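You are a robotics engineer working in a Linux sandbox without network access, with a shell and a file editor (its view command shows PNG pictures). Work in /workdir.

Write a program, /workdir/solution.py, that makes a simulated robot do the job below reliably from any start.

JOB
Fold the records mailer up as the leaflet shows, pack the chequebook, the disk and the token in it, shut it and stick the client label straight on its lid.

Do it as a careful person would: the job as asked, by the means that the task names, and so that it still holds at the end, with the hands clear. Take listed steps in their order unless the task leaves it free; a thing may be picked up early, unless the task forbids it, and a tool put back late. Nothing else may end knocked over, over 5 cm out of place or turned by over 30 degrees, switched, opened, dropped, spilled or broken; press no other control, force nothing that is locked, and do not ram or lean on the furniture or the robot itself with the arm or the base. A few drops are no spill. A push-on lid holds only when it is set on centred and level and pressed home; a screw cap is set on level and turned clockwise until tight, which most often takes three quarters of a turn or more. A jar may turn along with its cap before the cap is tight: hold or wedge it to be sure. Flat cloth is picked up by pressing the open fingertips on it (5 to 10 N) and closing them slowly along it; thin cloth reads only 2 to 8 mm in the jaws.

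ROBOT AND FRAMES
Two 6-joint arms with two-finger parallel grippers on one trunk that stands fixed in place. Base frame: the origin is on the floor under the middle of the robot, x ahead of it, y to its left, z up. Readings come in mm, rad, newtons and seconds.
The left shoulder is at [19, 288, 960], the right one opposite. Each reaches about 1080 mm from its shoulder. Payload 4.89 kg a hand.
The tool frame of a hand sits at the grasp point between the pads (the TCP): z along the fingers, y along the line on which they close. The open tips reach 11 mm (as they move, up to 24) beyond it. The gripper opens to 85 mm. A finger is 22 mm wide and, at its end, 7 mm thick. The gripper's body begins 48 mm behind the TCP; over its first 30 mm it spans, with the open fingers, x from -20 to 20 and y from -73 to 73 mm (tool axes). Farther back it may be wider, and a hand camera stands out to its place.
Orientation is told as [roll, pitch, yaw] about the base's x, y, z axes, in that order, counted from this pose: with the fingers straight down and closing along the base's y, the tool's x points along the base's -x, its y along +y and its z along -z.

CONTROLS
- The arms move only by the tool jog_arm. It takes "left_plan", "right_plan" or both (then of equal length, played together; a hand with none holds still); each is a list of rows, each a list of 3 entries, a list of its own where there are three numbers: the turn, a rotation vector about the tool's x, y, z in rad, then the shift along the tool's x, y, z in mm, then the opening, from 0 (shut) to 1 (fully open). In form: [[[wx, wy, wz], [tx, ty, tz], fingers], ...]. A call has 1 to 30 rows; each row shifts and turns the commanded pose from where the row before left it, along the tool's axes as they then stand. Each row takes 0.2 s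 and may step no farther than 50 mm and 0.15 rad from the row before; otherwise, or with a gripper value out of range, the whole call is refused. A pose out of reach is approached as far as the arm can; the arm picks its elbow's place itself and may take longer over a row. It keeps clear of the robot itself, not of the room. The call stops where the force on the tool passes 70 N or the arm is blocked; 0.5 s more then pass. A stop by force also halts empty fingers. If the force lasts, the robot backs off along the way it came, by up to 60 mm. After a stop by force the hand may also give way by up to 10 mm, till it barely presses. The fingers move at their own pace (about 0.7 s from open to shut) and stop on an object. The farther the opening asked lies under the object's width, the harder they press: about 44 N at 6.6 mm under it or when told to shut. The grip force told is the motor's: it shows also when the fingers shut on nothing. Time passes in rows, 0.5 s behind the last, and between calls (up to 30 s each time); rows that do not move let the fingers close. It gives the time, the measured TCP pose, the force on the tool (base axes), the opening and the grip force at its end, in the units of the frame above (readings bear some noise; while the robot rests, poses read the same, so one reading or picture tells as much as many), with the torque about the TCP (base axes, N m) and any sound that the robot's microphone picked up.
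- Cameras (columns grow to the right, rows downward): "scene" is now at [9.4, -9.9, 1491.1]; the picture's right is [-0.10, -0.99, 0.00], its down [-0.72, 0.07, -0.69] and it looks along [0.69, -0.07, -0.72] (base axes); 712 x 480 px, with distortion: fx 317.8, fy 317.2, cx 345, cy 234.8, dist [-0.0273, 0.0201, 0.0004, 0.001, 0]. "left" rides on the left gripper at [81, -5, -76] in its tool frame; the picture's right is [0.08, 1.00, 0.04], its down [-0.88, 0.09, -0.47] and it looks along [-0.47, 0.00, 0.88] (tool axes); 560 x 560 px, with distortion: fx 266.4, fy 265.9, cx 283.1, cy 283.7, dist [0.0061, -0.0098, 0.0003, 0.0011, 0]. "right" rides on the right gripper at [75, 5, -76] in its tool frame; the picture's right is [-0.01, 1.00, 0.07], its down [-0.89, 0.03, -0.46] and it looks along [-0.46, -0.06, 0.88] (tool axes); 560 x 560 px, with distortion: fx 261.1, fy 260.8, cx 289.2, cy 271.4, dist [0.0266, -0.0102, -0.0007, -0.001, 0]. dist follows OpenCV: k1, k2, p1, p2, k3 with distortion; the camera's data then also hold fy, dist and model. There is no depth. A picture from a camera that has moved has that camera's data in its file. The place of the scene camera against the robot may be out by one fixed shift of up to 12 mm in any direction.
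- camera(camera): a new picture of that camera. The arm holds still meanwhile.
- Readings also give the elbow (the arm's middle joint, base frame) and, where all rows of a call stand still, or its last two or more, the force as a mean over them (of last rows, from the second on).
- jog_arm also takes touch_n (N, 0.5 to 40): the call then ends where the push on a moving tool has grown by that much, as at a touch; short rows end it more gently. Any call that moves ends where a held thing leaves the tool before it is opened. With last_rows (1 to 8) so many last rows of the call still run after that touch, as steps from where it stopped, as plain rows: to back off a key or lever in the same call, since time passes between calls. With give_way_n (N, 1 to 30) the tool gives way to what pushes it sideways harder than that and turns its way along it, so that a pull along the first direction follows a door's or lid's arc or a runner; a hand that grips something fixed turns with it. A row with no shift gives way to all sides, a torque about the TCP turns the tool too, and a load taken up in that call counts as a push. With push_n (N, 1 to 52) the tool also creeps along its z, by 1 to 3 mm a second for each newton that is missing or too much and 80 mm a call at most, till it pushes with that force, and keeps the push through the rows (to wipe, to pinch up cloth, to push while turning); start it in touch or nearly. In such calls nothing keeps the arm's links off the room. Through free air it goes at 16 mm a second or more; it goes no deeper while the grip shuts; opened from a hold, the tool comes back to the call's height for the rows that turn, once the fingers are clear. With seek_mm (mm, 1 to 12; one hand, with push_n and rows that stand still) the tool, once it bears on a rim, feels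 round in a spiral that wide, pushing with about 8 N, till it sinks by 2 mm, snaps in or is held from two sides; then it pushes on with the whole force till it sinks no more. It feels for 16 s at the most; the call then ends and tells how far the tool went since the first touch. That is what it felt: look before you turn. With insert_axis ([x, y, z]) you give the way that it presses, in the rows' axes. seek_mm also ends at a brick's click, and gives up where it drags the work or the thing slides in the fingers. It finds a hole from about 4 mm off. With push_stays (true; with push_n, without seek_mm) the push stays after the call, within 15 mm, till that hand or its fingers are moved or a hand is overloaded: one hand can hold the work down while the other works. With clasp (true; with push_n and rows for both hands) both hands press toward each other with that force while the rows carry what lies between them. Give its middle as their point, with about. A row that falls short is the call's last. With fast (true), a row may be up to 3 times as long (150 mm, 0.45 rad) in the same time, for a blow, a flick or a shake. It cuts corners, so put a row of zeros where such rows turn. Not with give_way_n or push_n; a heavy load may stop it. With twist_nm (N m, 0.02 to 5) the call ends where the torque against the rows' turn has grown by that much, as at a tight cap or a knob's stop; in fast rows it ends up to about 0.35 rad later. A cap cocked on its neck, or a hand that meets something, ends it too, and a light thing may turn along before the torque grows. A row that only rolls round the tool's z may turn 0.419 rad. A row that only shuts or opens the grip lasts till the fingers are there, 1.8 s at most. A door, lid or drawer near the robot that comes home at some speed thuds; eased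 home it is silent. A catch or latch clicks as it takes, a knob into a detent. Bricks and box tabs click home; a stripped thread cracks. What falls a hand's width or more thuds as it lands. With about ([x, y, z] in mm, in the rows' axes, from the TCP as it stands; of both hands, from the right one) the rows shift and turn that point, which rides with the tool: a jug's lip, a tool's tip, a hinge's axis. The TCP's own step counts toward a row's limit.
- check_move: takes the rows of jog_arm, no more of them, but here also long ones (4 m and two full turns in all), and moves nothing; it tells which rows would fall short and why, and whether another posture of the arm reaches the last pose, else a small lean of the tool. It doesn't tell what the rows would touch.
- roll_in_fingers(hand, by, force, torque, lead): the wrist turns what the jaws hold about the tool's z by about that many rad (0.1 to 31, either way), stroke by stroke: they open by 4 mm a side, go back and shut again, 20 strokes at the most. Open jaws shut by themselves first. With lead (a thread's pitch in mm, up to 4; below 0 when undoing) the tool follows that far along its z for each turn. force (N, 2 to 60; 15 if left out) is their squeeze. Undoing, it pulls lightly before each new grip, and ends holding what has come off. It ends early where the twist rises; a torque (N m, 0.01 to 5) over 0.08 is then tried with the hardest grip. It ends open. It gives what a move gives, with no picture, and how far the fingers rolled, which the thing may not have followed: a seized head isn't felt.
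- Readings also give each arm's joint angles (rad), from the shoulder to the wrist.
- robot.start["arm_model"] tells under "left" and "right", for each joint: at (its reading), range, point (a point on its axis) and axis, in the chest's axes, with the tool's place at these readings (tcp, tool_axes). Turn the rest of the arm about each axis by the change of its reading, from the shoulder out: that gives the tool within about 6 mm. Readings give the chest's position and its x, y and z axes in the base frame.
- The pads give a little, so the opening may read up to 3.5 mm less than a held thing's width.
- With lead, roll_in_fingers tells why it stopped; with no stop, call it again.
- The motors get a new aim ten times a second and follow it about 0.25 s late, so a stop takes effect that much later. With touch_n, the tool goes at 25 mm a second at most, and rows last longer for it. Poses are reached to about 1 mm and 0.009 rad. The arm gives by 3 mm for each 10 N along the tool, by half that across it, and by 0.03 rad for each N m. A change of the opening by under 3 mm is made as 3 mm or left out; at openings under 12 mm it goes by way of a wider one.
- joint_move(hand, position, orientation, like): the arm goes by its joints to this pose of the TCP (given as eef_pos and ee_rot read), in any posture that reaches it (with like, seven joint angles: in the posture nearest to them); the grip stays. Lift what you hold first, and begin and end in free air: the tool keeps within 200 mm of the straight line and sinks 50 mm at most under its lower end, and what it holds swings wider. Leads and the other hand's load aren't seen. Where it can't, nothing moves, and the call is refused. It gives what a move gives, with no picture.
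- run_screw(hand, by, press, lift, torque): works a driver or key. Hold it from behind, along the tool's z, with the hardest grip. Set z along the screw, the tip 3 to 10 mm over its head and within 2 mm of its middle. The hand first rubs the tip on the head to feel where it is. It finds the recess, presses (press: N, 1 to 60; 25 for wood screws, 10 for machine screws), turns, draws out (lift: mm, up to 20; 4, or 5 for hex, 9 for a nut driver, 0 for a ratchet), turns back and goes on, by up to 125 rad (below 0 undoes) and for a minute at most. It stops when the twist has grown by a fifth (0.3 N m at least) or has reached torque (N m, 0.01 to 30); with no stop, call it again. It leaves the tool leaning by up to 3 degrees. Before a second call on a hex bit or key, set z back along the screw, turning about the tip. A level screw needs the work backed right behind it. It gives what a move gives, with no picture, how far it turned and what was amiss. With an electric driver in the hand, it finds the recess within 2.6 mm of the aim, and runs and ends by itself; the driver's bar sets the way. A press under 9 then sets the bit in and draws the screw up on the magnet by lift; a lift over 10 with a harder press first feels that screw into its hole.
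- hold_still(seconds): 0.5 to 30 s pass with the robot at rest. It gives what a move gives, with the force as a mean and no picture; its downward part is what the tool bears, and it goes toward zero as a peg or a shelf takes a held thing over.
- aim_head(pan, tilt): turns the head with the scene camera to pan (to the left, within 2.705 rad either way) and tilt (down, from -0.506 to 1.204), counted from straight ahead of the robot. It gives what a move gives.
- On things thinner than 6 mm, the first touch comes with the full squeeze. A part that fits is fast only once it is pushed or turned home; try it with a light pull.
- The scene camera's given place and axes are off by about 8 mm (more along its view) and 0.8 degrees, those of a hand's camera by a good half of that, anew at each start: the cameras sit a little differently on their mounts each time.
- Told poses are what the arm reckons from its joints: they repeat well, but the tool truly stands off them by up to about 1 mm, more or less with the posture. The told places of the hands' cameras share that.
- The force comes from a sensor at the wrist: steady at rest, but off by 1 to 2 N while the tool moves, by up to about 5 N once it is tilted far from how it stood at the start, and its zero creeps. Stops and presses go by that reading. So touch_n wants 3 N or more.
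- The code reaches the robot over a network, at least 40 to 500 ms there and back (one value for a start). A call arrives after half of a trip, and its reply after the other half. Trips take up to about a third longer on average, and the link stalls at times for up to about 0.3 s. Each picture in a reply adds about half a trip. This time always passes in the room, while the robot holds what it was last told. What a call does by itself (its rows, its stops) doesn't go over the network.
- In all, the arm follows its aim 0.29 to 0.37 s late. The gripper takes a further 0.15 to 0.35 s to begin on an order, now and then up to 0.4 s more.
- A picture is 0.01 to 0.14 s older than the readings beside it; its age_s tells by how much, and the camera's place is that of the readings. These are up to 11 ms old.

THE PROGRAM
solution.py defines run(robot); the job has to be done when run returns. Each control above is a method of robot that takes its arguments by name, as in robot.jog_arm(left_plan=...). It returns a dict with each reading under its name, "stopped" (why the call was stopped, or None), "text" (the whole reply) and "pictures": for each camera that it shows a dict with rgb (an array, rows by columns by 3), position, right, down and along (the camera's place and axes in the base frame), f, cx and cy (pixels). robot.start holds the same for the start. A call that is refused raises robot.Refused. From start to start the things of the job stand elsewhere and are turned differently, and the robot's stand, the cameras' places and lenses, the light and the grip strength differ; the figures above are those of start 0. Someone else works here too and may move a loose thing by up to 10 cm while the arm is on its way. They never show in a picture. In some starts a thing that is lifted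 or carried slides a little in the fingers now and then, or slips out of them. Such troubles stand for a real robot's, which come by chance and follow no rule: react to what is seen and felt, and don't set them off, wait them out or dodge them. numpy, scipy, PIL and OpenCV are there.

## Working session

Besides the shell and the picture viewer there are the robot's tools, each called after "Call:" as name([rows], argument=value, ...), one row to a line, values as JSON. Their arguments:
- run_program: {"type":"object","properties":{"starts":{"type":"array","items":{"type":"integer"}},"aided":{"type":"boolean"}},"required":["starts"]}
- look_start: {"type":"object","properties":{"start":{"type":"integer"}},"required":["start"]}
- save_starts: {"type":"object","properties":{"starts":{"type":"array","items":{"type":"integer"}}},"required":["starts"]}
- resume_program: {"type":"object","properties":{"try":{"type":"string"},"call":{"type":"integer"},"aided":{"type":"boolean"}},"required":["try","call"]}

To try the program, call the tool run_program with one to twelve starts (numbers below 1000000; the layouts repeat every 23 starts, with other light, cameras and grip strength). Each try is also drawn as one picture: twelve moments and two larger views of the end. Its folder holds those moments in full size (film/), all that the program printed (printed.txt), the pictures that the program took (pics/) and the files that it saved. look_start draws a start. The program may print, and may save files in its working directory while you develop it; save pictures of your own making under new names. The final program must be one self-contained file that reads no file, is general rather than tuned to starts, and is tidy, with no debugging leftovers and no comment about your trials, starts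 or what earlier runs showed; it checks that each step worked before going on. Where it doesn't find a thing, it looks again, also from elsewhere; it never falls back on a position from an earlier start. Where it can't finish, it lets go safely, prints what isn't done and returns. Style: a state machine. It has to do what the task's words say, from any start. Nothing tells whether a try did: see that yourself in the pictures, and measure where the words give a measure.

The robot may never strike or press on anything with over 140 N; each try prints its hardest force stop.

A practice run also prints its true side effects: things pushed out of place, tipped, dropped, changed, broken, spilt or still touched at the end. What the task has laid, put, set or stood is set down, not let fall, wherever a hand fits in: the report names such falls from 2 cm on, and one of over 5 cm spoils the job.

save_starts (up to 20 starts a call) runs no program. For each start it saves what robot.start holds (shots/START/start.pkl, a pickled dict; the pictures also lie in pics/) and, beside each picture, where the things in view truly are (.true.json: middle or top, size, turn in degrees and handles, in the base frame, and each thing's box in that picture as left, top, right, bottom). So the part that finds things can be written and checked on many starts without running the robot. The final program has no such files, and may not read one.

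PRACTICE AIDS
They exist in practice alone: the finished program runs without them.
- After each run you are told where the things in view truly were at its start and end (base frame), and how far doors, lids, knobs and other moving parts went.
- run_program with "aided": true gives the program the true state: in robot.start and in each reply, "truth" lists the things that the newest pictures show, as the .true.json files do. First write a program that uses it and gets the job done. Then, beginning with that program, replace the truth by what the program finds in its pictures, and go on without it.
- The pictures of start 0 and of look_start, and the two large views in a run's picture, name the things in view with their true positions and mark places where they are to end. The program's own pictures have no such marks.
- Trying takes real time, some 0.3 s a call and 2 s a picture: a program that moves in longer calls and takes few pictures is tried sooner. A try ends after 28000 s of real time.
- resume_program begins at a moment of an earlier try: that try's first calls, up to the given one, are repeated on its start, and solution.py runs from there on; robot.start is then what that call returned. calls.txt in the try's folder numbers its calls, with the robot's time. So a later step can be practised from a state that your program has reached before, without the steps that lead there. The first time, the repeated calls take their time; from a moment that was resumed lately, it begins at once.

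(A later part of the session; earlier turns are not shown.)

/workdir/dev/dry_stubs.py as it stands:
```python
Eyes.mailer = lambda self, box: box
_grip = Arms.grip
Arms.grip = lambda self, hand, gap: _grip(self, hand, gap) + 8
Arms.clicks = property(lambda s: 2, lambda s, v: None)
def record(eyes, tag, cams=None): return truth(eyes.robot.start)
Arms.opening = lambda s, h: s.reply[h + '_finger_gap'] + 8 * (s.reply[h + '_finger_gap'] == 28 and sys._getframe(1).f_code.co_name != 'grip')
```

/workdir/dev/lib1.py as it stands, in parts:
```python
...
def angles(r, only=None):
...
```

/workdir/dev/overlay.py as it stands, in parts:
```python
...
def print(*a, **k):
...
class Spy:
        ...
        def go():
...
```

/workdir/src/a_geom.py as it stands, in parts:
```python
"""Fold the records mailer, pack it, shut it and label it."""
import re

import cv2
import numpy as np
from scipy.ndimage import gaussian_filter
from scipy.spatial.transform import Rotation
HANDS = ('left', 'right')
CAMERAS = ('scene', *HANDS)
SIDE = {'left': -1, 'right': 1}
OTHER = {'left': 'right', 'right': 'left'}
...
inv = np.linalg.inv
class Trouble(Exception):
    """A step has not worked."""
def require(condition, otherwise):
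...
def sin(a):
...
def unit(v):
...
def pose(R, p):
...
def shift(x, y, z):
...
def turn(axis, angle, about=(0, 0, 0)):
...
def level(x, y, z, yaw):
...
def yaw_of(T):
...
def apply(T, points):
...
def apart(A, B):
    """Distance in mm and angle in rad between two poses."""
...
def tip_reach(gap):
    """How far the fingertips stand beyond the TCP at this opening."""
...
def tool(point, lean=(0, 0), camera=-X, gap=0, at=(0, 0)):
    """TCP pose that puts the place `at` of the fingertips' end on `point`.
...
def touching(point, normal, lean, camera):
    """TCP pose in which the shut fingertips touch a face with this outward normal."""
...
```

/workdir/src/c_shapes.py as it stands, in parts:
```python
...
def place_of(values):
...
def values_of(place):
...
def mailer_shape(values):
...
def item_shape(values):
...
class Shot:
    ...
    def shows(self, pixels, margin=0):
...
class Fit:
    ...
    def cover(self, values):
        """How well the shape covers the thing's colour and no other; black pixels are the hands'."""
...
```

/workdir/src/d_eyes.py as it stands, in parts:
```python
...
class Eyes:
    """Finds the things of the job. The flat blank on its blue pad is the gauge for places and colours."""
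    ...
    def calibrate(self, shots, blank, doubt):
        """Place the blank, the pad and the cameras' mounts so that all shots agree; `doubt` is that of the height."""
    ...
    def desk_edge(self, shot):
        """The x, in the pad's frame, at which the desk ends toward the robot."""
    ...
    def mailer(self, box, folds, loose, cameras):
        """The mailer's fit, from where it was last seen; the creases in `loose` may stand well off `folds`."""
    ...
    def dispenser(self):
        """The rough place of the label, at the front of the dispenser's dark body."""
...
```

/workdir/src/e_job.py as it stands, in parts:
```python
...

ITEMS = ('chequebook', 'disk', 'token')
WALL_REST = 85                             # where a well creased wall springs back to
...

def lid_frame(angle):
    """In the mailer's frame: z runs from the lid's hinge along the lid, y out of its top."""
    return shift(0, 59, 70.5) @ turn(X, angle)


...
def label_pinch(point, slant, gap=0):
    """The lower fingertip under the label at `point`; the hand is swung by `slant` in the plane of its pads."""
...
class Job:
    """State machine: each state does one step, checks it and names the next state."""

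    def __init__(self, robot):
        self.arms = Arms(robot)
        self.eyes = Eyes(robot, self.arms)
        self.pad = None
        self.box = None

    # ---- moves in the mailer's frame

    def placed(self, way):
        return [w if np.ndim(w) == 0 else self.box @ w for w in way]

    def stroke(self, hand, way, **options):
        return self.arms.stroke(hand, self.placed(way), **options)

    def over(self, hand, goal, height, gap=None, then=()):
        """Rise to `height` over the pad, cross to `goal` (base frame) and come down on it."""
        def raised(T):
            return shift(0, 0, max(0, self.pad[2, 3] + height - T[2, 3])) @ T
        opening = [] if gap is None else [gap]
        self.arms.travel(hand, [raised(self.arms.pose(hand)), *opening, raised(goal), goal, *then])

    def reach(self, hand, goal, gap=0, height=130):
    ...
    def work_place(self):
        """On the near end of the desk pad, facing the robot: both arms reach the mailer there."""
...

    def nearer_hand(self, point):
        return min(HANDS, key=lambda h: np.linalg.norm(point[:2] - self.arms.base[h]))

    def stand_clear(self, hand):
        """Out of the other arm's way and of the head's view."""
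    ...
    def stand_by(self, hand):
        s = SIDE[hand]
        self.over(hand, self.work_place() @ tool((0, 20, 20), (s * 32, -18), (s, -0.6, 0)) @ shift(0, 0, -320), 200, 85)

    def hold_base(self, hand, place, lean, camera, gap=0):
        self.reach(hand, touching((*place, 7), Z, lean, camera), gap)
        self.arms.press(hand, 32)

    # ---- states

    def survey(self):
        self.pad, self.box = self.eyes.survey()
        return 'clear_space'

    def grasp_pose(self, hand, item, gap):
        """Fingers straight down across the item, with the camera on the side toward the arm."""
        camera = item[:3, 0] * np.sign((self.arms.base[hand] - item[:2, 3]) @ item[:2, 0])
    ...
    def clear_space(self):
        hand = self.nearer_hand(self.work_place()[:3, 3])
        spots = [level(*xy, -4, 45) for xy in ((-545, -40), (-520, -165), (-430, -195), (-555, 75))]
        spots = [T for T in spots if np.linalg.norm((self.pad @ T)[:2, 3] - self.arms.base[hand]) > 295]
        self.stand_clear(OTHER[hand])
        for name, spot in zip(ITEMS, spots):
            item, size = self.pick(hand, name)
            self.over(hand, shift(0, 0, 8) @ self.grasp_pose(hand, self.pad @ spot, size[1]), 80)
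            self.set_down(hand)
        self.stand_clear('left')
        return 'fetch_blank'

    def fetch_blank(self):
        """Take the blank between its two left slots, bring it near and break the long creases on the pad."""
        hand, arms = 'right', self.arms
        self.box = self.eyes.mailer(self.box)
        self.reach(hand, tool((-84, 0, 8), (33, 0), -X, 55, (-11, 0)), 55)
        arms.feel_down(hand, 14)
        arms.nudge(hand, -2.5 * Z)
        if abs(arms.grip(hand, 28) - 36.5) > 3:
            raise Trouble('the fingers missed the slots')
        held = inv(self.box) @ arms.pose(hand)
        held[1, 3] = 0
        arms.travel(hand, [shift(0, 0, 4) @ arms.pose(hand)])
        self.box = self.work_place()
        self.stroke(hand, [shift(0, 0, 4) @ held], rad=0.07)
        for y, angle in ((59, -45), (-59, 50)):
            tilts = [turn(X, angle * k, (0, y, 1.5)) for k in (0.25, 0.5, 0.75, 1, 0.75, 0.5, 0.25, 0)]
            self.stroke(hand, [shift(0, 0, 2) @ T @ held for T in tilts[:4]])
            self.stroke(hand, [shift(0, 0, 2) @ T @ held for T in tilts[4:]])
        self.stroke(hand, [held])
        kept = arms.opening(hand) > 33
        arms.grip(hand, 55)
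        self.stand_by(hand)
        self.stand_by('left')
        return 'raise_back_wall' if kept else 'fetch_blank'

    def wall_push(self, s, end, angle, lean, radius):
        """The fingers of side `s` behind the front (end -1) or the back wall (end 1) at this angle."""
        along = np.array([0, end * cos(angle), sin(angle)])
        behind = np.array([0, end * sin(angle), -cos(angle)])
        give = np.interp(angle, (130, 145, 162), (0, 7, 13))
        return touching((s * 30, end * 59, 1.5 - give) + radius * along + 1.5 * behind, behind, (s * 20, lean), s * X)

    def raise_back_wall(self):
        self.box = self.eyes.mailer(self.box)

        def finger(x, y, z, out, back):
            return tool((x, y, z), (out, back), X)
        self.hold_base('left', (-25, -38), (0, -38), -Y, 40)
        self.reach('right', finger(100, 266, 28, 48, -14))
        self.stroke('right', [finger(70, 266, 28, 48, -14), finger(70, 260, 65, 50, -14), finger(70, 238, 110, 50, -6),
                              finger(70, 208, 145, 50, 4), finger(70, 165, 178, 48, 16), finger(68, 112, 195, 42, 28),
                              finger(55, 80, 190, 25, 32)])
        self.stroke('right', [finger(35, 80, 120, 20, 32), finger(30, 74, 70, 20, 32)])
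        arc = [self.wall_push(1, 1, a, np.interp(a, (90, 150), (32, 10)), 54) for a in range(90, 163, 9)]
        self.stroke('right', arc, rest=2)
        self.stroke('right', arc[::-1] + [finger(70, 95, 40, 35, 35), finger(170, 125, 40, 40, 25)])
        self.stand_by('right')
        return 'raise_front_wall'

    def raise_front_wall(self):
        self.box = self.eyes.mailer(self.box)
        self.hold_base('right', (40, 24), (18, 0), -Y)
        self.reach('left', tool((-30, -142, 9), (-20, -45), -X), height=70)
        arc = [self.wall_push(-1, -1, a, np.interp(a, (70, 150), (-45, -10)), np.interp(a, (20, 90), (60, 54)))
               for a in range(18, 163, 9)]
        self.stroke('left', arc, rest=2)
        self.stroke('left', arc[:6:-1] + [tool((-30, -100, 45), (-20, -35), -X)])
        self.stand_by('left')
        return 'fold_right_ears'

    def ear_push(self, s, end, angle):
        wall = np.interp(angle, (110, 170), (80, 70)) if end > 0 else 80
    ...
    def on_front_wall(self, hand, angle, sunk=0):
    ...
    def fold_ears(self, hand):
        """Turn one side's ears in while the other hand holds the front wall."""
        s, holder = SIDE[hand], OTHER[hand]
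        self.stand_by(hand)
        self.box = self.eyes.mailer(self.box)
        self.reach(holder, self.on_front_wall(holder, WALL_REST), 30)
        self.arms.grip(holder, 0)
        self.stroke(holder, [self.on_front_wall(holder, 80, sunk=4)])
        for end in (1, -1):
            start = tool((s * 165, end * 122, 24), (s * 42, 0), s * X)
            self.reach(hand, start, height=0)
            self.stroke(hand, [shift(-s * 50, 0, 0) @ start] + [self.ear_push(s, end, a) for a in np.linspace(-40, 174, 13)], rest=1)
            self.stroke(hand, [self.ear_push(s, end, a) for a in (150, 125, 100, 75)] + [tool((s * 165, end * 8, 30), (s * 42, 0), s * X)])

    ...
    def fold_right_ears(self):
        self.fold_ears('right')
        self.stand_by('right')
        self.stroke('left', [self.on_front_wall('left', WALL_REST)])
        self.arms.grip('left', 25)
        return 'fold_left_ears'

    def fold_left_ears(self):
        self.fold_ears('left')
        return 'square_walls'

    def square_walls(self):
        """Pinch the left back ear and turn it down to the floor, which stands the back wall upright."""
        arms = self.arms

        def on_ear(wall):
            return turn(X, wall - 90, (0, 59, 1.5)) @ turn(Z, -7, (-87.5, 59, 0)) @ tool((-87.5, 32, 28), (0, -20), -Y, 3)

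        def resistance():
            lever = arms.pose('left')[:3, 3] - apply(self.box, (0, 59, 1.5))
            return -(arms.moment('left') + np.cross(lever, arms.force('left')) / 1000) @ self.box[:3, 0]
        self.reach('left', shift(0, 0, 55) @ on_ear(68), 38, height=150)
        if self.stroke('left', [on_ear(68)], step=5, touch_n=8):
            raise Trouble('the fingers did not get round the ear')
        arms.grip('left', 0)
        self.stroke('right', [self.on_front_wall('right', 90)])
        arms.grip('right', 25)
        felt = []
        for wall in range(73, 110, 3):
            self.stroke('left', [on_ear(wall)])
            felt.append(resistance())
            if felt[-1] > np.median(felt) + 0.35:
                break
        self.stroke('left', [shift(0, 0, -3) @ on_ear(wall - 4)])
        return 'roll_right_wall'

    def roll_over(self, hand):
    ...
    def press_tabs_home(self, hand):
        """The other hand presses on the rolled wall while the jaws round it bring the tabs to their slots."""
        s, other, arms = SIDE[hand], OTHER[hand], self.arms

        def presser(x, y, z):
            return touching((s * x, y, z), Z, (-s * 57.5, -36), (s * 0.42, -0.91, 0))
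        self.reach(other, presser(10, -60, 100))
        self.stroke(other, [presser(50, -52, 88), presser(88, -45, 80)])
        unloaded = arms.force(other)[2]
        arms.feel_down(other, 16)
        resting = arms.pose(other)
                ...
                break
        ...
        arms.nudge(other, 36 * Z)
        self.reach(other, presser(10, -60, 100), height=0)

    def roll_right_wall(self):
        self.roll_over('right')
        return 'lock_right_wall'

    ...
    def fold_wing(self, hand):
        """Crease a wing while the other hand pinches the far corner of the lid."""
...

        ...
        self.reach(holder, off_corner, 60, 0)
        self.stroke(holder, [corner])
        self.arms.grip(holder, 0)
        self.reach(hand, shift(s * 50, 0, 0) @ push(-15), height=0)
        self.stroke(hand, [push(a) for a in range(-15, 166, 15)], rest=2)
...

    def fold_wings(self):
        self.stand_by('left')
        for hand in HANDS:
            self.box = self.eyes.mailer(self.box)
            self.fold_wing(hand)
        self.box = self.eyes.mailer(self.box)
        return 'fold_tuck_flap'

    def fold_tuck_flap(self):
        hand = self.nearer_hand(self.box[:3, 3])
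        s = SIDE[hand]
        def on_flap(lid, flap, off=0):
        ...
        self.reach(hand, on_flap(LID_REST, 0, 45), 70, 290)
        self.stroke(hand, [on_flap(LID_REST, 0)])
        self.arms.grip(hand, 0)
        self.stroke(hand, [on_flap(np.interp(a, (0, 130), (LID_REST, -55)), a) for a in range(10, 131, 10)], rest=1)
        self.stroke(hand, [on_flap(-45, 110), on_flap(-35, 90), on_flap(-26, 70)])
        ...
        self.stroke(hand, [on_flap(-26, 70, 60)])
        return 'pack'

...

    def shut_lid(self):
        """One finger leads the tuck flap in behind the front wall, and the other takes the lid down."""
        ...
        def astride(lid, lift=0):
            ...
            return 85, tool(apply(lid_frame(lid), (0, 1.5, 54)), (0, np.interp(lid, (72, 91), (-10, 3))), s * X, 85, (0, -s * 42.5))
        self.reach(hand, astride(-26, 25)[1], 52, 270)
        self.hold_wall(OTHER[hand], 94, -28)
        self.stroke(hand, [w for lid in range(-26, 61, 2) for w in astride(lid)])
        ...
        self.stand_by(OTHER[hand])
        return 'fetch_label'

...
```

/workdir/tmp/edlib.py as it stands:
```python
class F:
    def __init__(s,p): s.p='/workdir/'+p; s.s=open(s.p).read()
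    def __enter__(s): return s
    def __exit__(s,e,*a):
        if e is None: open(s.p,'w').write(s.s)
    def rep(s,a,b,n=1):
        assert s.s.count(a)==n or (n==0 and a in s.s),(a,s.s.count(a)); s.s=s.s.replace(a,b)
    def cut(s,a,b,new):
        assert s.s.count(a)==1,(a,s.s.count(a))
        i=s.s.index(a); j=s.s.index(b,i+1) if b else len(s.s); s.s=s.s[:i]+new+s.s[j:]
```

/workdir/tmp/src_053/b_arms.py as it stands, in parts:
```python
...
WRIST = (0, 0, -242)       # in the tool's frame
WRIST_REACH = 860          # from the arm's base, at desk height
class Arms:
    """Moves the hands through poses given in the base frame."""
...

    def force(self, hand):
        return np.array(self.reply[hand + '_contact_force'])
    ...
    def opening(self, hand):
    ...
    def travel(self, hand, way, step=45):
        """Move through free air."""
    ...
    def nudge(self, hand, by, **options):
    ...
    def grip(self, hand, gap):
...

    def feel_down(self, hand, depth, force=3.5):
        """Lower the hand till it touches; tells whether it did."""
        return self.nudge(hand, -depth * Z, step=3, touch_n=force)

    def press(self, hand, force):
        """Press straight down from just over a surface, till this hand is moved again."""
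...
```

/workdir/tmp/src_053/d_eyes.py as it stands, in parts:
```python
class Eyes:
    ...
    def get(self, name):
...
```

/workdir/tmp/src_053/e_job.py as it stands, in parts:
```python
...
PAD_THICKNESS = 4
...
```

```bash
cd /workdir && cat > tmp/ed.py <<'E'
from edlib import F
with F('src/e_job.py') as f:
    f.cut("ITEMS = (", "def lid_frame", '''ITEMS = tuple(ITEM_SIZES)
WALL_REST = 85                             # where a well creased wall springs back to
LID_REST = -16                             # the open lid leans back
LID_TOP = 72
LABEL_PLACE = shift(19, 3, LID_TOP)        # in the mailer's frame, as the leaflet shows it

# Views: distance from the target, lean of the wrist, swing of that lean off the way to the arm, roll of the camera.
SURVEY_VIEWS = {'right': ((330, 20, 0, 0), (300, 30, 50, 75), (300, 30, -50, -75)), 'left': ((400, 42, 0, 0), (400, 42, 20, 70))}
LABEL_VIEWS = ((150, 34, 0, -60), (115, 42, 0, -105), (130, 38, 0, -90), (170, 36, 20, -90))

ATTEMPTS = 4
RETRY_FROM = {'survey': 'find_blank', 'fetch_blank': 'clear_space', 'square_walls': 'fold_left_ears',
              'roll_right_wall': 'fold_left_ears', 'stick_label': 'fetch_label'}


def both(name, angle):
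    return {f'{side} {name}': angle for side in HANDS}


def side_folds(side, angles):
    return {f'{side} {name}': angle for name, angle in zip(('outer wall', 'wall top', 'inner wall'), angles)}


def footprint(slabs):
    return cv2.convexHull(np.concatenate(slabs)[:, 0, :2].astype(np.float32))


def crowds(item, outline, margin):
    """Whether the item, with a margin all round, reaches into a convex outline."""
    grown = dict(item, length=item['length'] + 2 * margin, width=item['width'] + 2 * margin)
    return cv2.intersectConvexConvex(footprint(item_shape(grown)), outline)[0] > 0


''')
    f.cut("        self.arms = Arms(robot)", "    # ---- moves in the mailer's frame", '''        self.robot, self.arms, self.eyes = robot, Arms(robot), Eyes(robot)
        self.to_do = ['fold the mailer', *(f'pack the {name}' for name in ITEMS), 'shut the mailer', 'stick the label on']
        self.failures = Counter()
        self.box = None                            # the mailer's frame
        self.folds = dict.fromkeys(CREASES, 0)
        self.locked = set()                        # creases that cannot spring back any more
        self.items = {}                            # as last seen
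        self.surveyed = None
        self.desk_edge = None
        self.slant = 0                             # of the hand that holds the label

''')
    f.rep("self.pad", "self.eyes.pad", 0)
    f.cut("    # ---- states", "    def wall_push", '''    def view(self, hand, target, distance, lean, swing, roll):
        """A shot of the target by this hand's camera."""
        home = unit([*(self.arms.base[hand] - target[:2]), 0])
        leans = np.degrees(np.arctan(np.tan(np.radians(lean)) * apply(turn(Z, swing), home)[:2]))
        self.over(hand, tool(target, leans, apply(turn(Z, roll), home)) @ shift(0, 0, -distance), 200, 85)
        return self.eyes.shot(hand)

    def look(self, folds=(), cameras=CAMERAS):
        """Find the mailer anew, and check that the creases in `folds` have gone to about these angles."""
        expected = {**self.folds, **dict(folds)}
        fit = self.eyes.mailer(self.box, expected, {name for name in CREASES if expected[name]} - self.locked, cameras)
        self.box = place_of(fit.values)
        for name in CREASES:
            if expected[name] - self.folds[name] > 50:
                if_unfolded = fit.cover({**fit.values, name: self.folds[name]})
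                require(fit.cover(fit.values) > if_unfolded - 150 and abs(fit.values[name] - expected[name]) < 22,
                        f'the {name} has not stayed folded')
        self.folds = expected
        return fit.values

    # ---- finding the work

    def find_blank(self):
        looks = self.failures['find_blank'] + self.failures['survey']
        if looks:
            pan, tilt = self.robot.start['head pan, tilt']
            self.robot.aim_head(pan=pan + (0.35, 0, -0.35)[looks % 3], tilt=tilt)
            for hand in HANDS:
                self.arms.travel(hand, [tool((480, -SIDE[hand] * 600, self.robot.start[hand + '_eef_pos'][2] + 40))])
        self.box = self.eyes.find_blank()
        return 'survey'

    def survey(self):
        shots = []
        for hand, views in SURVEY_VIEWS.items():
            self.stand_clear(OTHER[hand])
            shots += [self.view(hand, apply(self.box, (0, 70, 0)), *view) for view in views]
        self.stand_clear(hand)
        shots.append(self.eyes.shot('scene'))
        self.box = self.eyes.calibrate(shots, self.box, 30)
        self.surveyed = shots, self.box
        self.desk_edge = self.eyes.desk_edge(shots[-1])
        return 'clear_space'

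    # ---- handling the items

    def note_items(self, shot, names, middle, size):
        """Remember where the shot shows these items outside the mailer; tells which it shows."""
        plane = self.eyes.pad @ shift(*middle[:2], -PAD_THICKNESS / 2)
        seen = {name: self.eyes.item(shot, name, plane, (size, size)) for name in names}
        base = footprint(mailer_shape(values_of(self.box))[:1])
        seen = {name: item for name, item in seen.items() if item and not (self.locked and crowds(item, base, -5))}
        self.items.update(seen)
        return seen

    def find_items(self, hand, names):
        """Look down on the near end of the desk, from one place after another, till all of them have been seen."""
        missing = set(names)
        for middle in ((-390, -30, 0), (-330, 110, 0), (-400, -170, 0), (-480, 60, 0)):
            shot = self.view(hand, apply(self.eyes.pad, middle), 290, 0, 0, 0)
            missing -= set(self.note_items(shot, missing, middle, 640))
            if not missing:
                return
        self.stand_clear(hand)
        missing -= set(self.note_items(self.eyes.shot('scene'), missing, (-130, 0), 1000))
        require(not missing, 'not in view: ' + ', '.join(missing))

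    def over_item(self, hand, item, height):
        """Fingers straight down across the item, with the camera on the side toward the arm."""
        place = place_of(item)
        camera = place[:3, 0] * np.sign((self.arms.base[hand] - place[:2, 3]) @ place[:2, 0])
        return tool(place[:3, 3] + height * Z, camera=camera, gap=item['width'])

    def pick(self, hand, name):
        """Take the item with the fingertips just off the desk. It may have been moved since it was last seen."""
        arms = self.arms
        for _ in range(5):
            before = self.items[name]
            self.over(hand, self.over_item(hand, before, 46), 90, before['width'] + 20)
            if not self.note_items(self.eyes.shot(hand), [name], (inv(self.eyes.pad) @ place_of(before))[:, 3], 280):
                self.find_items(hand, [name])
            elif apart(place_of(before), place_of(self.items[name]))[0] < 12:
                break
        else:
            raise Trouble(f'the {name} is not where it seemed to be')
        item = self.items[name]
        arms.travel(hand, [self.over_item(hand, item, 24)])
        arms.feel_down(hand, 32)
        require(arms.tips(hand)[2] < item['z'] + 9, f'the fingers have not got down beside the {name}')
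        arms.nudge(hand, (tip_reach(item['width']) - tip_reach(arms.opening(hand)) + 1) * Z)
        require(abs(arms.grip(hand, item['width'] - 9) - item['width']) < 7, f'the {name} is not in the jaws')
        arms.carrying.add(hand)

    def set_down(self, hand):
        require(self.arms.feel_down(hand, 110, step=2), 'nothing was felt under the thing in the hand')
        self.arms.release(hand, 9)

    def in_the_way(self, item):
        """Whether the blank would meet the item on its way to the work place."""
        return crowds(item, footprint([s for place in (self.box, self.work_place()) for s in mailer_shape(values_of(place))]), 6)

    def is_parked(self, item):
        return (inv(self.eyes.pad) @ place_of(item))[0, 3] < -PAD_SIZE[0] / 2 - 45 and not self.in_the_way(item)

    def parking_place(self, hand, name):
        """A free place on the bare desk between the pad and the robot."""
        others = [footprint(item_shape(item)) for other, item in self.items.items() if other != name]
        for x, y in product((max(self.desk_edge + 55, -505), -430), range(-185, 300, 10)):
            item = dict(self.items[name], **values_of(self.eyes.pad @ level(x, y, -PAD_THICKNESS, 90)))
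            in_reach = np.linalg.norm(place_of(item)[:2, 3] - self.arms.base[hand]) > 295
            if in_reach and self.is_parked(item) and not any(crowds(item, other, 14) for other in others):
                return item
        raise Trouble(f'there is no room to put the {name} aside')

    def clear_space(self):
        hand = self.nearer_hand(self.work_place()[:3, 3])
        self.stand_clear(OTHER[hand])
        self.find_items(hand, ITEMS)
        for name in ITEMS:
            if not self.is_parked(self.items[name]):
                place = self.parking_place(hand, name)
                self.pick(hand, name)
                self.over(hand, self.over_item(hand, place, 9), 47, step=CARRY_STEP)
                self.set_down(hand)
                self.items[name] = place
        return 'feel_height'

    # ---- folding

    def feel_height(self):
        """Touch the pad at the work place, and bring the cameras in line with that."""
        hand = self.nearer_hand(self.work_place()[:3, 3])
        self.over(hand, self.work_place() @ tool((-40, -50, 12), camera=-Y, gap=20), 90, 20)
        require(self.arms.feel_down(hand, 20, step=2), 'the pad was not felt where it was seen')
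        shots, blank = self.surveyed
        rise = self.arms.tips(hand)[2] - blank[2, 3]
        require(abs(rise) < 7, 'something lies on the work place')
        self.box = self.eyes.calibrate(shots, shift(0, 0, rise) @ blank, 0.1)
        self.stand_clear('left')
        return 'fetch_blank'

    def take_blank(self):
        """Put the fingertips in the blank's two left slots and pinch what lies between them."""
        hand, arms = 'right', self.arms
        over_slots = tool((-83, 0, 8), (33, 0), -X, 55, (-11, 0))
        for _ in range(4):
            before = self.box
            self.reach(hand, shift(0, 0, 6) @ over_slots, 55)
            self.look(cameras=(hand, 'scene'))
            if apart(before, self.box)[0] < 5:
                break
        self.stroke(hand, [over_slots])
        arms.feel_down(hand, 14)
        arms.nudge(hand, -2.5 * Z)
        require(abs(arms.grip(hand, 28) - 36.5) < 3, 'the fingers have missed the slots')
        arms.carrying.add(hand)

    def fetch_blank(self):
        """Bring the blank near, and break its long creases by tipping it on the pad."""
        hand, arms = 'right', self.arms
        self.stand_clear('left')
        self.take_blank()
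        held = inv(self.box) @ arms.pose(hand)
        held[1, 3] = 0
        try:
            arms.travel(hand, [shift(0, 0, 4) @ arms.pose(hand)])
            self.box = self.work_place()
            self.stroke(hand, [shift(0, 0, 4) @ held], rad=0.07)
            for wall, y, angle, rest in (('back wall', 59, -45, 12), ('front wall', -59, 50, 17)):
                tilts = [turn(X, angle * k, (0, y, 1.5)) for k in (0.25, 0.5, 0.75, 1, 0.75, 0.5, 0.25, 0)]
                self.folds[wall] = rest
                self.stroke(hand, [shift(0, 0, 2) @ T @ held for T in tilts[:4]])
                self.stroke(hand, [shift(0, 0, 2) @ T @ held for T in tilts[4:]])
            self.stroke(hand, [held])
        finally:
            self.box = place_of(dict(values_of(arms.pose(hand) @ inv(held)), z=self.box[2, 3]))
        arms.release(hand, 18)
        self.stand_by(hand)
        self.stand_by('left')
        require(self.look()['back wall'] > 5, 'the back crease has not given')
        return 'raise_back_wall'

''')
    f.rep('''    def over(self, hand, goal, height, gap=None, then=()):''', '''    def over(self, hand, goal, height, gap=None, step=45):''')
    f.rep("raised(goal), goal, *then])", "raised(goal), goal], step)")
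    f.rep("ATTEMPTS = 4\n", "CARRY_STEP = 25                            # mm a row, with an item in the hand\nATTEMPTS = 4\n")
    f.rep("'fetch_blank': 'clear_space', ", "")
    f.rep("        self.stand_clear('left')\n        return 'fetch_blank'", "        return 'fetch_blank'")
    f.rep('''    def raise_back_wall(self):
        self.box = self.eyes.mailer(self.box)

''','''    def raise_back_wall(self):
''')
    f.rep('''        self.stand_by('right')
        return 'raise_front_wall'

    def raise_front_wall(self):
        self.box = self.eyes.mailer(self.box)
''','''        self.stand_by('right')
        self.look({'back wall': 81, 'lid': LID_REST, **both('back ear', -36)})
        return 'raise_front_wall'

    def raise_front_wall(self):
''')
    f.rep('''        self.stand_by('left')
        return 'fold_right_ears'
''','''        self.stand_by('left')
        self.stand_by('right')
        self.look({'front wall': WALL_REST, **both('front ear', -38)})
        return 'fold_right_ears'
''')
    f.rep('''        self.stand_by(hand)
        self.box = self.eyes.mailer(self.box)
        self.reach(holder, self.on_front_wall(holder, WALL_REST), 30)
        self.arms.grip(holder, 0)
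''','''        self.reach(holder, self.on_front_wall(holder, WALL_REST), 30)
        self.pinch(holder, 'front wall')
''')
    f.rep('''        self.arms.grip('left', 25)
        return 'fold_left_ears'
''','''        self.arms.grip('left', 25)
        self.stand_by('left')
        self.look({'right front ear': 88, 'right back ear': 88, 'back wall': 70})
        return 'fold_left_ears'
''')
    f.rep('''        self.fold_ears('left')
''','''        self.fold_ears('left')
        self.stand_by('left')
        seen = self.look({'left front ear': 88, 'left back ear': 88, 'back wall': 66, 'front wall': 80})
        self.folds['back wall'] = seen['back wall']
''')
    f.rep('''        self.reach('left', shift(0, 0, 55) @ on_ear(68), 38, height=150)
        if self.stroke('left', [on_ear(68)], step=5, touch_n=8):
            raise Trouble('the fingers did not get round the ear')
        arms.grip('left', 0)
''','''        sagged = np.clip(self.folds['back wall'], 62, 74)
        self.reach('left', shift(0, 0, 55) @ on_ear(sagged), 38, height=150)
        require(not self.stroke('left', [on_ear(sagged)], step=5, touch_n=8), 'the fingers have not got round the ear')
        self.pinch('left', 'left back ear')
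''')
    f.rep("for wall in range(73, 110, 3):", "for wall in np.arange(sagged + 5, 110, 3):")
    f.rep('''@ on_ear(wall - 4)])
''','''@ on_ear(wall - 4)])
        require(self.look({'back wall': 90, 'front wall': 88})['back wall'] > 82, 'the back wall does not stand upright')
''')
    f.rep('''        self.box = self.eyes.mailer(self.box)
        way = []''','''        if not self.locked:
            self.look(side_folds(hand, (11, 6, 5)))
        way = []''')
    f.rep('''        self.reach(other, presser(10, -60, 100), height=0)
''','''        self.reach(other, presser(10, -60, 100), height=0)
        rolled = {'front wall': 90, 'back wall': 90, f'{hand} front ear': 90, f'{hand} back ear': 90, **side_folds(hand, (90, 86, 94))}
        self.folds.update(rolled)
        self.locked.update(rolled)
''')
    f.rep('''        self.stand_by('right')
        return 'fold_wings'
''','''        self.stand_by('right')
        self.stand_by('left')
        return 'fold_wings'
''')
    f.rep('''        self.stroke(holder, [corner])
        self.arms.grip(holder, 0)
''','''        self.stroke(holder, [corner])
        self.pinch(holder, 'lid')
''')
    f.cut('''    def fold_wings(self):''', "        return 'fold_tuck_flap'", '''    def fold_wings(self):
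        self.look()
        for hand in HANDS:
            if not self.folds[hand + ' wing']:
                self.fold_wing(hand)
                self.look({hand + ' wing': 85})
''')
    f.rep('''        self.stroke(hand, [on_flap(LID_REST, 0)])
        self.arms.grip(hand, 0)
''','''        self.stroke(hand, [on_flap(LID_REST, 0)])
        self.pinch(hand, 'tuck flap')
''')
    f.cut("        return 'pack'", "    def shut_lid", '''        self.stand_by(hand)
        self.stand_by(OTHER[hand])
        self.look({'lid': -25, 'tuck flap': 67})
        self.to_do.remove('fold the mailer')
        return 'pack'

    # ---- packing and shutting

    def item_in_hand(self, hand, name):
        tips = self.arms.tips(hand)
        return self.eyes.item(self.eyes.shot(hand), name, level(*tips - 1.5 * Z, yaw_of(self.arms.pose(hand))), (180, 140))

    def put_in(self, hand, name, floor):
        """Carry the item low to the box, lift it over the front wall and set it on what lies there."""
        arms = self.arms

        def holding(y, height):
            return self.box @ tool((0, y, height), camera=-Y, gap=arms.opening(hand))
        if (inv(self.box) @ arms.pose(hand))[1, 3] < -125:
            self.over(hand, holding(-135, 26), 47, step=CARRY_STEP)
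        for _ in range(3):
            self.over(hand, holding(0, 84), 104, step=CARRY_STEP)
            item = self.item_in_hand(hand, name)
            if item:
                arms.nudge(hand, (self.box - place_of(item))[:3, 3] * (1, 1, 0))
            if arms.feel_down(hand, 90 - floor) and apply(inv(self.box), arms.tips(hand))[2] < floor + 14:
                arms.release(hand, 9)
                return
        self.over(hand, holding(-150, 26), 104, step=CARRY_STEP)
        raise Trouble(f'the {name} does not go down into the mailer')

    def lies_inside(self, hand, name, floor):
        self.reach(hand, tool((0, -10, 130), camera=-Y, gap=85), 85)
        item = self.eyes.item(self.eyes.shot(hand), name, self.box @ shift(0, 0, floor), (240, 200))
        return item and (np.abs((inv(self.box) @ place_of(item))[:2, 3]) < (70, 45)).all()

    def pack(self):
        hand = self.nearer_hand(self.work_place()[:3, 3])
        self.stand_clear(OTHER[hand])
        for count, name in enumerate(ITEMS):
            floor = 3 + 16 * count
            if f'pack the {name}' not in self.to_do:
                continue
            if not (self.failures['pack'] and self.lies_inside(hand, name, floor)):
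                self.find_items(hand, [name])
                self.pick(hand, name)
                self.put_in(hand, name, floor)
                require(self.lies_inside(hand, name, floor), f'the {name} is not seen in the mailer')
            self.to_do.remove(f'pack the {name}')
        self.stand_by(hand)
        self.stand_by(OTHER[hand])
        return 'shut_lid'

''')
    f.rep('''        self.reach(hand, astride(-26, 25)[1], 52, 270)
''','''        self.look()
        self.reach(hand, astride(-26, 25)[1], 52, 270)
''')
    f.cut("        return 'fetch_label'", None, '''        require(self.look({'lid': 90, 'tuck flap': 88})['lid'] > 85, 'the lid has not stayed down')
        self.to_do.remove('shut the mailer')
        return 'fetch_label'

    # ---- labelling

    def find_label(self):
        """Its place on the dispenser, from two views by the right hand."""
        self.stand_clear('right')
        near, shots = dict(values_of(self.eyes.dispenser()), droop=0), []
        for view in LABEL_VIEWS:
            shots.append(self.view('right', apply(place_of(near), (0, -20, 0)), *view))
            found = len(shots) > 1 and self.eyes.label(shots[-2:], LABEL_FREE_END, near, 90, z=5)
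            if found:
                return place_of(found)
        raise Trouble('there is no label on the dispenser')

    def fetch_label(self):
        """Pinch the label's free end, aslant where the arm would not reach otherwise, and peel it off upward."""
        hand, arms = 'right', self.arms
        label = self.find_label()
        for self.slant in range(0, 41, 5):
            pinch = label @ label_pinch(LABEL_PINCH, self.slant)
            if np.linalg.norm(apply(pinch, WRIST)[:2] - arms.base[hand]) < WRIST_REACH:
                break
        self.over(hand, shift(*label[:3, 1] * -40) @ pinch, 140, 30)
        require(not arms.stroke(hand, [pinch], step=5, touch_n=8), 'the fingers have met the dispenser')
        require(arms.grip(hand, 0) < 1.5, 'the fingers have shut on more than the label')
        arms.nudge(hand, 60 * Z, step=4)
        return 'stick_label'

    def label_offset(self):
        """How the label sits in the fingers, off where it should; the left hand's camera looks at it."""
        meant = self.arms.pose('right') @ inv(label_pinch(LABEL_PINCH, self.slant))
        for lean, distance in (((-28, -3), 115), ((-34, 10), 140)):
            self.reach('left', LABEL_PLACE @ tool((0, 15, 33), lean, -Y) @ shift(0, 0, -distance), 85, 200)
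            found = self.eyes.label([self.eyes.shot('left')], LABEL, dict(values_of(meant), droop=33), 30, droop=5, z=1)
            if found:
                return inv(place_of(found)) @ place_of(values_of(meant))
        raise Trouble('the label is not in the fingers')

    def stick_label(self):
        """Lay the label on the lid, far end first; the left hand pins it while the right lets go."""
        arms, lowest = self.arms, 6 + 5 * sin(self.slant)
        offset = np.eye(4)

        def holding(height, gap=0):
            return LABEL_PLACE @ offset @ label_pinch((0, 40 - np.sqrt(65.5 ** 2 - height ** 2), height), self.slant, gap)
        self.reach('right', shift(0, 0, 12) @ holding(36), 0, 150)
        offset = self.label_offset()
        self.stroke('right', [holding(h) for h in np.linspace(36, lowest, 6)], step=4)
        self.reach('left', LABEL_PLACE @ touching((0, 22, 8), Z, (-35, 10), -X))
        arms.press('left', 8)
        self.stroke('right', [14, holding(lowest, 14)], rest=2)
        arms.nudge('right', self.box[:3, 1] * -34, step=3)
        self.stand_by('left')
        self.stand_by('right')
        return 'press_label'

    def label_on_lid(self):
        """The label's place in the mailer's frame."""
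        self.reach('right', tool((10, 20, 190), camera=-Y), 85)
        found = self.eyes.label([self.eyes.shot('right')], LABEL, dict(values_of(self.box @ LABEL_PLACE), droop=0), 50)
        require(found, 'the label is not on the lid')
        return inv(self.box) @ place_of(found)

    def press_label(self):
        label = self.label_on_lid()
        for y in (30, 10, -10, -30):
            self.reach('right', label @ tool((0, y, 8), camera=-Y, gap=30), 30, 100)
            self.arms.feel_down('right', 16, 5)
            self.arms.nudge('right', -3 * Z, step=2, rest=1)
        require(abs(yaw_of(self.label_on_lid())) < 6, 'the label is not straight')
        self.stand_by('right')
        require(self.look()['lid'] > 85, 'the lid has not stayed down')
        self.to_do.remove('stick the label on')
        return 'done'

    # ---- the machine

    def let_go(self):
        """Set down what is carried, open the jaws and draw the hands back along their fingers."""
        arms = self.arms
        hands = sorted(HANDS, key=lambda hand: -arms.tips(hand)[2])
        for step in (self.free_hand, self.stand_by):
            for hand in hands:
                with suppress(Trouble, self.robot.Refused):
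                    step(hand)

    def free_hand(self, hand):
        arms = self.arms
        arms.aim[hand] = arms.pose(hand)
        if hand in arms.carrying:
            self.set_down(hand)
        elif 1 < arms.opening(hand) < 50:
            arms.release(hand, 18)
        if arms.tips(hand)[2] < self.box[2, 3] + 260:
            arms.stroke(hand, [arms.pose(hand) @ shift(0, 0, -60)], step=10)

    def run(self, state='find_blank'):
        while state != 'done':
            try:
                state = getattr(self, state)()
            except (Trouble, self.robot.Refused) as trouble:
                print(f'{state}: {trouble}')
                self.failures[state] += 1
                if self.box is not None:
                    self.let_go()
                if self.failures[state] >= ATTEMPTS:
                    print('Not done:', ', '.join(self.to_do))
                    return
                state = RETRY_FROM.get(state, state)


def run(robot):
    Job(robot).run()
''')
    f.rep('''    def hold_base(self''','''    def pinch(self, hand, what):
        require(0.8 < self.arms.grip(hand, 0) < 5, f'the {what} is not in the jaws')

    def hold_base(self''')
    f.rep("self.nearer_hand(self.box[:3, 3])", "self.nearer_hand()", 0)
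    f.rep("self.nearer_hand(self.work_place()[:3, 3])", "self.nearer_hand()", 0)
    f.rep('''    def nearer_hand(self, point):
        return min(HANDS, key=lambda h: np.linalg.norm(point[:2] - self.arms.base[h]))''','''    def nearer_hand(self):
        return min(HANDS, key=lambda hand: np.linalg.norm(self.work_place()[:2, 3] - self.arms.base[hand]))''')
with F('src/a_geom.py') as f:
    f.rep("import re\n", "import re\nfrom collections import Counter\nfrom contextlib import suppress\nfrom itertools import product\n")
with F('src/b_arms.py') as f:
    f.rep('''    def force(self, hand):''','''    def tips(self, hand):
        return apply(self.pose(hand), (0, 0, tip_reach(self.opening(hand))))

    def force(self, hand):''')
    f.rep('''    def feel_down(self, hand, depth, force=3.5):
        """Lower the hand till it touches; tells whether it did."""
        return self.nudge(hand, -depth * Z, step=3, touch_n=force)''','''    def release(self, hand, by):
        self.carrying.discard(hand)
        self.grip(hand, min(85, self.opening(hand) + by))

    def feel_down(self, hand, depth, force=3.5, step=3):
        """Lower the hand till it touches; tells whether it did."""
        return self.nudge(hand, -depth * Z, step=step, touch_n=force)''')
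E
PYTHONPATH=tmp python3 tmp/ed.py; grep -h "fold_ears:6 \|square_wa:1[3] \|fold_wing:1[23] \|fold_tuck:9 \|fetch_lab:11" runs/053_*/log.txt | grep -o "^[0-9]* [a-z_]*:[0-9]*\| g[0-9.]*" | paste - - | awk '{a[$2]=a[$2] " " $3} END{for(k in a) print k,a[k]}'; grep -h "left the tool\|thing" runs/05*/log.txt | cut -c1-130 | awk '{print $2}' | sort | uniq -c
```

```text
fold_tuck:9  g2.8 g2.9 g2.9 g2.8 g2.8 g3.0 g2.7 g2.7 g2.9
fold_ears:6  g2.8 g2.8 g2.8 g2.8 g2.9 g2.9 g2.9 g2.9 g2.8 g2.8 g2.8 g2.8 g2.7 g2.7 g2.7 g2.7 g2.7 g2.7 g2.9 g2.9
square_wa:13  g2.8 g2.8 g2.9 g3.2 g2.8 g2.8 g2.7 g2.7 g3.1 g2.9
fetch_lab:11  g0.7 g0.4 g0.4 g0.3 g0.4 g0.3 g0.3
fold_wing:12  g2.8 g2.8 g2.9 g2.9 g2.9 g2.9 g2.8 g2.8 g2.8 g2.8 g2.7 g2.7 g2.7 g2.7 g2.7 g2.7 g2.9 g2.9
fold_wing:13  g0.0 g0.0 g0.0 g0.0 g0.0 g0.0 g0.0 g0.0 g0.0 g0.0 g0.0 g0.0 g0.0 g0.0 g0.0 g0.0 g0.0 g0.0
      2 clear_spa:7
      1 fetch_bla:13
      3 pack:6
      1 press_tab:12
      2 raise_bac:8
      1 raise_bac:9
     10 raise_fro:3
      3 roll_over:21
```

```bash
cd /workdir && sed -i 's/s\.robot\.pad/s.robot.r.pad/; s/s\.robot\.z/s.robot.r.z/' dev/dry_stubs.py; time P=1 python3 dev/dry.py 2>&1 | grep -v "^near press_tabs" | tail -30
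```

```text
-505,-185 -505,-75 -505,25 | -505,-185 -505,-75 -505,25 | -505,-185 -505,-75 -505,25 | -505,-185 -505,-75 -505,25 | -505,-115 -505,-5 -505,95 | -505,-185 -505,-75 -505,25 | -467,-185 -467,-75 -467,155 | -505,-185 -505,-75 -505,25 | -505,-185 -505,-75 -505,25 | -505,-185 -505,-85 -505,5 | -505,-185 -505,-75 -505,25 | -505,-185 -505,-85 -505,15 | 
stretch left square_walls:11 1 starts; worst 0.48@1
stretch left fold_wing:10<fold_wings:4 2 starts; worst 0.42@1 0.42@16
stretch left fold_wing:11<fold_wings:4 2 starts; worst 0.44@1 0.45@16
stretch left fold_wing:17<fold_wings:4 2 starts; worst 0.42@1 0.42@16
limit2 right stand_by:2<stick_label:15 3 starts; worst 0.14@21 0.16@7 0.19@4
limit2 right clear_space:8 2 starts; worst 0.13@22 0.15@7
limit2 right set_down:1<clear_space:9 2 starts; worst 0.13@22 0.14@7
limit2 right pick:5<clear_space:7 2 starts; worst 0.16@22 0.18@7
leaflet left fold_ears:8<fold_left_ears:1 2 starts; worst 25@7 25@22
leaflet left fold_ears:9<fold_left_ears:1 2 starts; worst 25@7 25@22
low left press_tabs_home:14<lock_right_wall:3 3 starts; worst 98@7 98@22 99@21
real	0m24.872s
user	0m46.544s
sys	0m0.233s
```

```bash
cd /workdir && cat > tmp/ed.py <<'E'
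from edlib import F
with F('src/e_job.py') as f:
    f.cut("    def in_the_way(self", "    def parking_place", '''    def is_parked(self, item):
        """Whether it lies in front of the pad, out of the way of the blank and of the hand that lifts its left side."""
        x, y = (inv(self.eyes.pad) @ place_of(item))[:2, 3]
        swept = footprint(mailer_shape(values_of(self.box)) + mailer_shape(values_of(self.work_place())))
        return x < -PAD_SIZE[0] / 2 - 45 and y < 130 and not crowds(item, swept, 3)

''')
    f.rep("range(-185, 300, 10)", "range(-188, 130, 4)")
    f.rep("> 295", "> 300"); f.rep("crowds(item, other, 14)", "crowds(item, other, 12)")
E
PYTHONPATH=tmp python3 tmp/ed.py; P=1 python3 dev/dry.py 12 7 35 22 58 30 2>&1 | head -1; python3 dev/mk.py
```

```text
-505,-112 -505,-8 -505,84 | -462,-188 -462,-84 -462,12 | -472,-188 -472,-84 -472,12 | -467,-188 -467,-84 -467,12 | -505,-120 -505,-20 -505,72 | -505,-112 -505,-8 -505,84 | 
```

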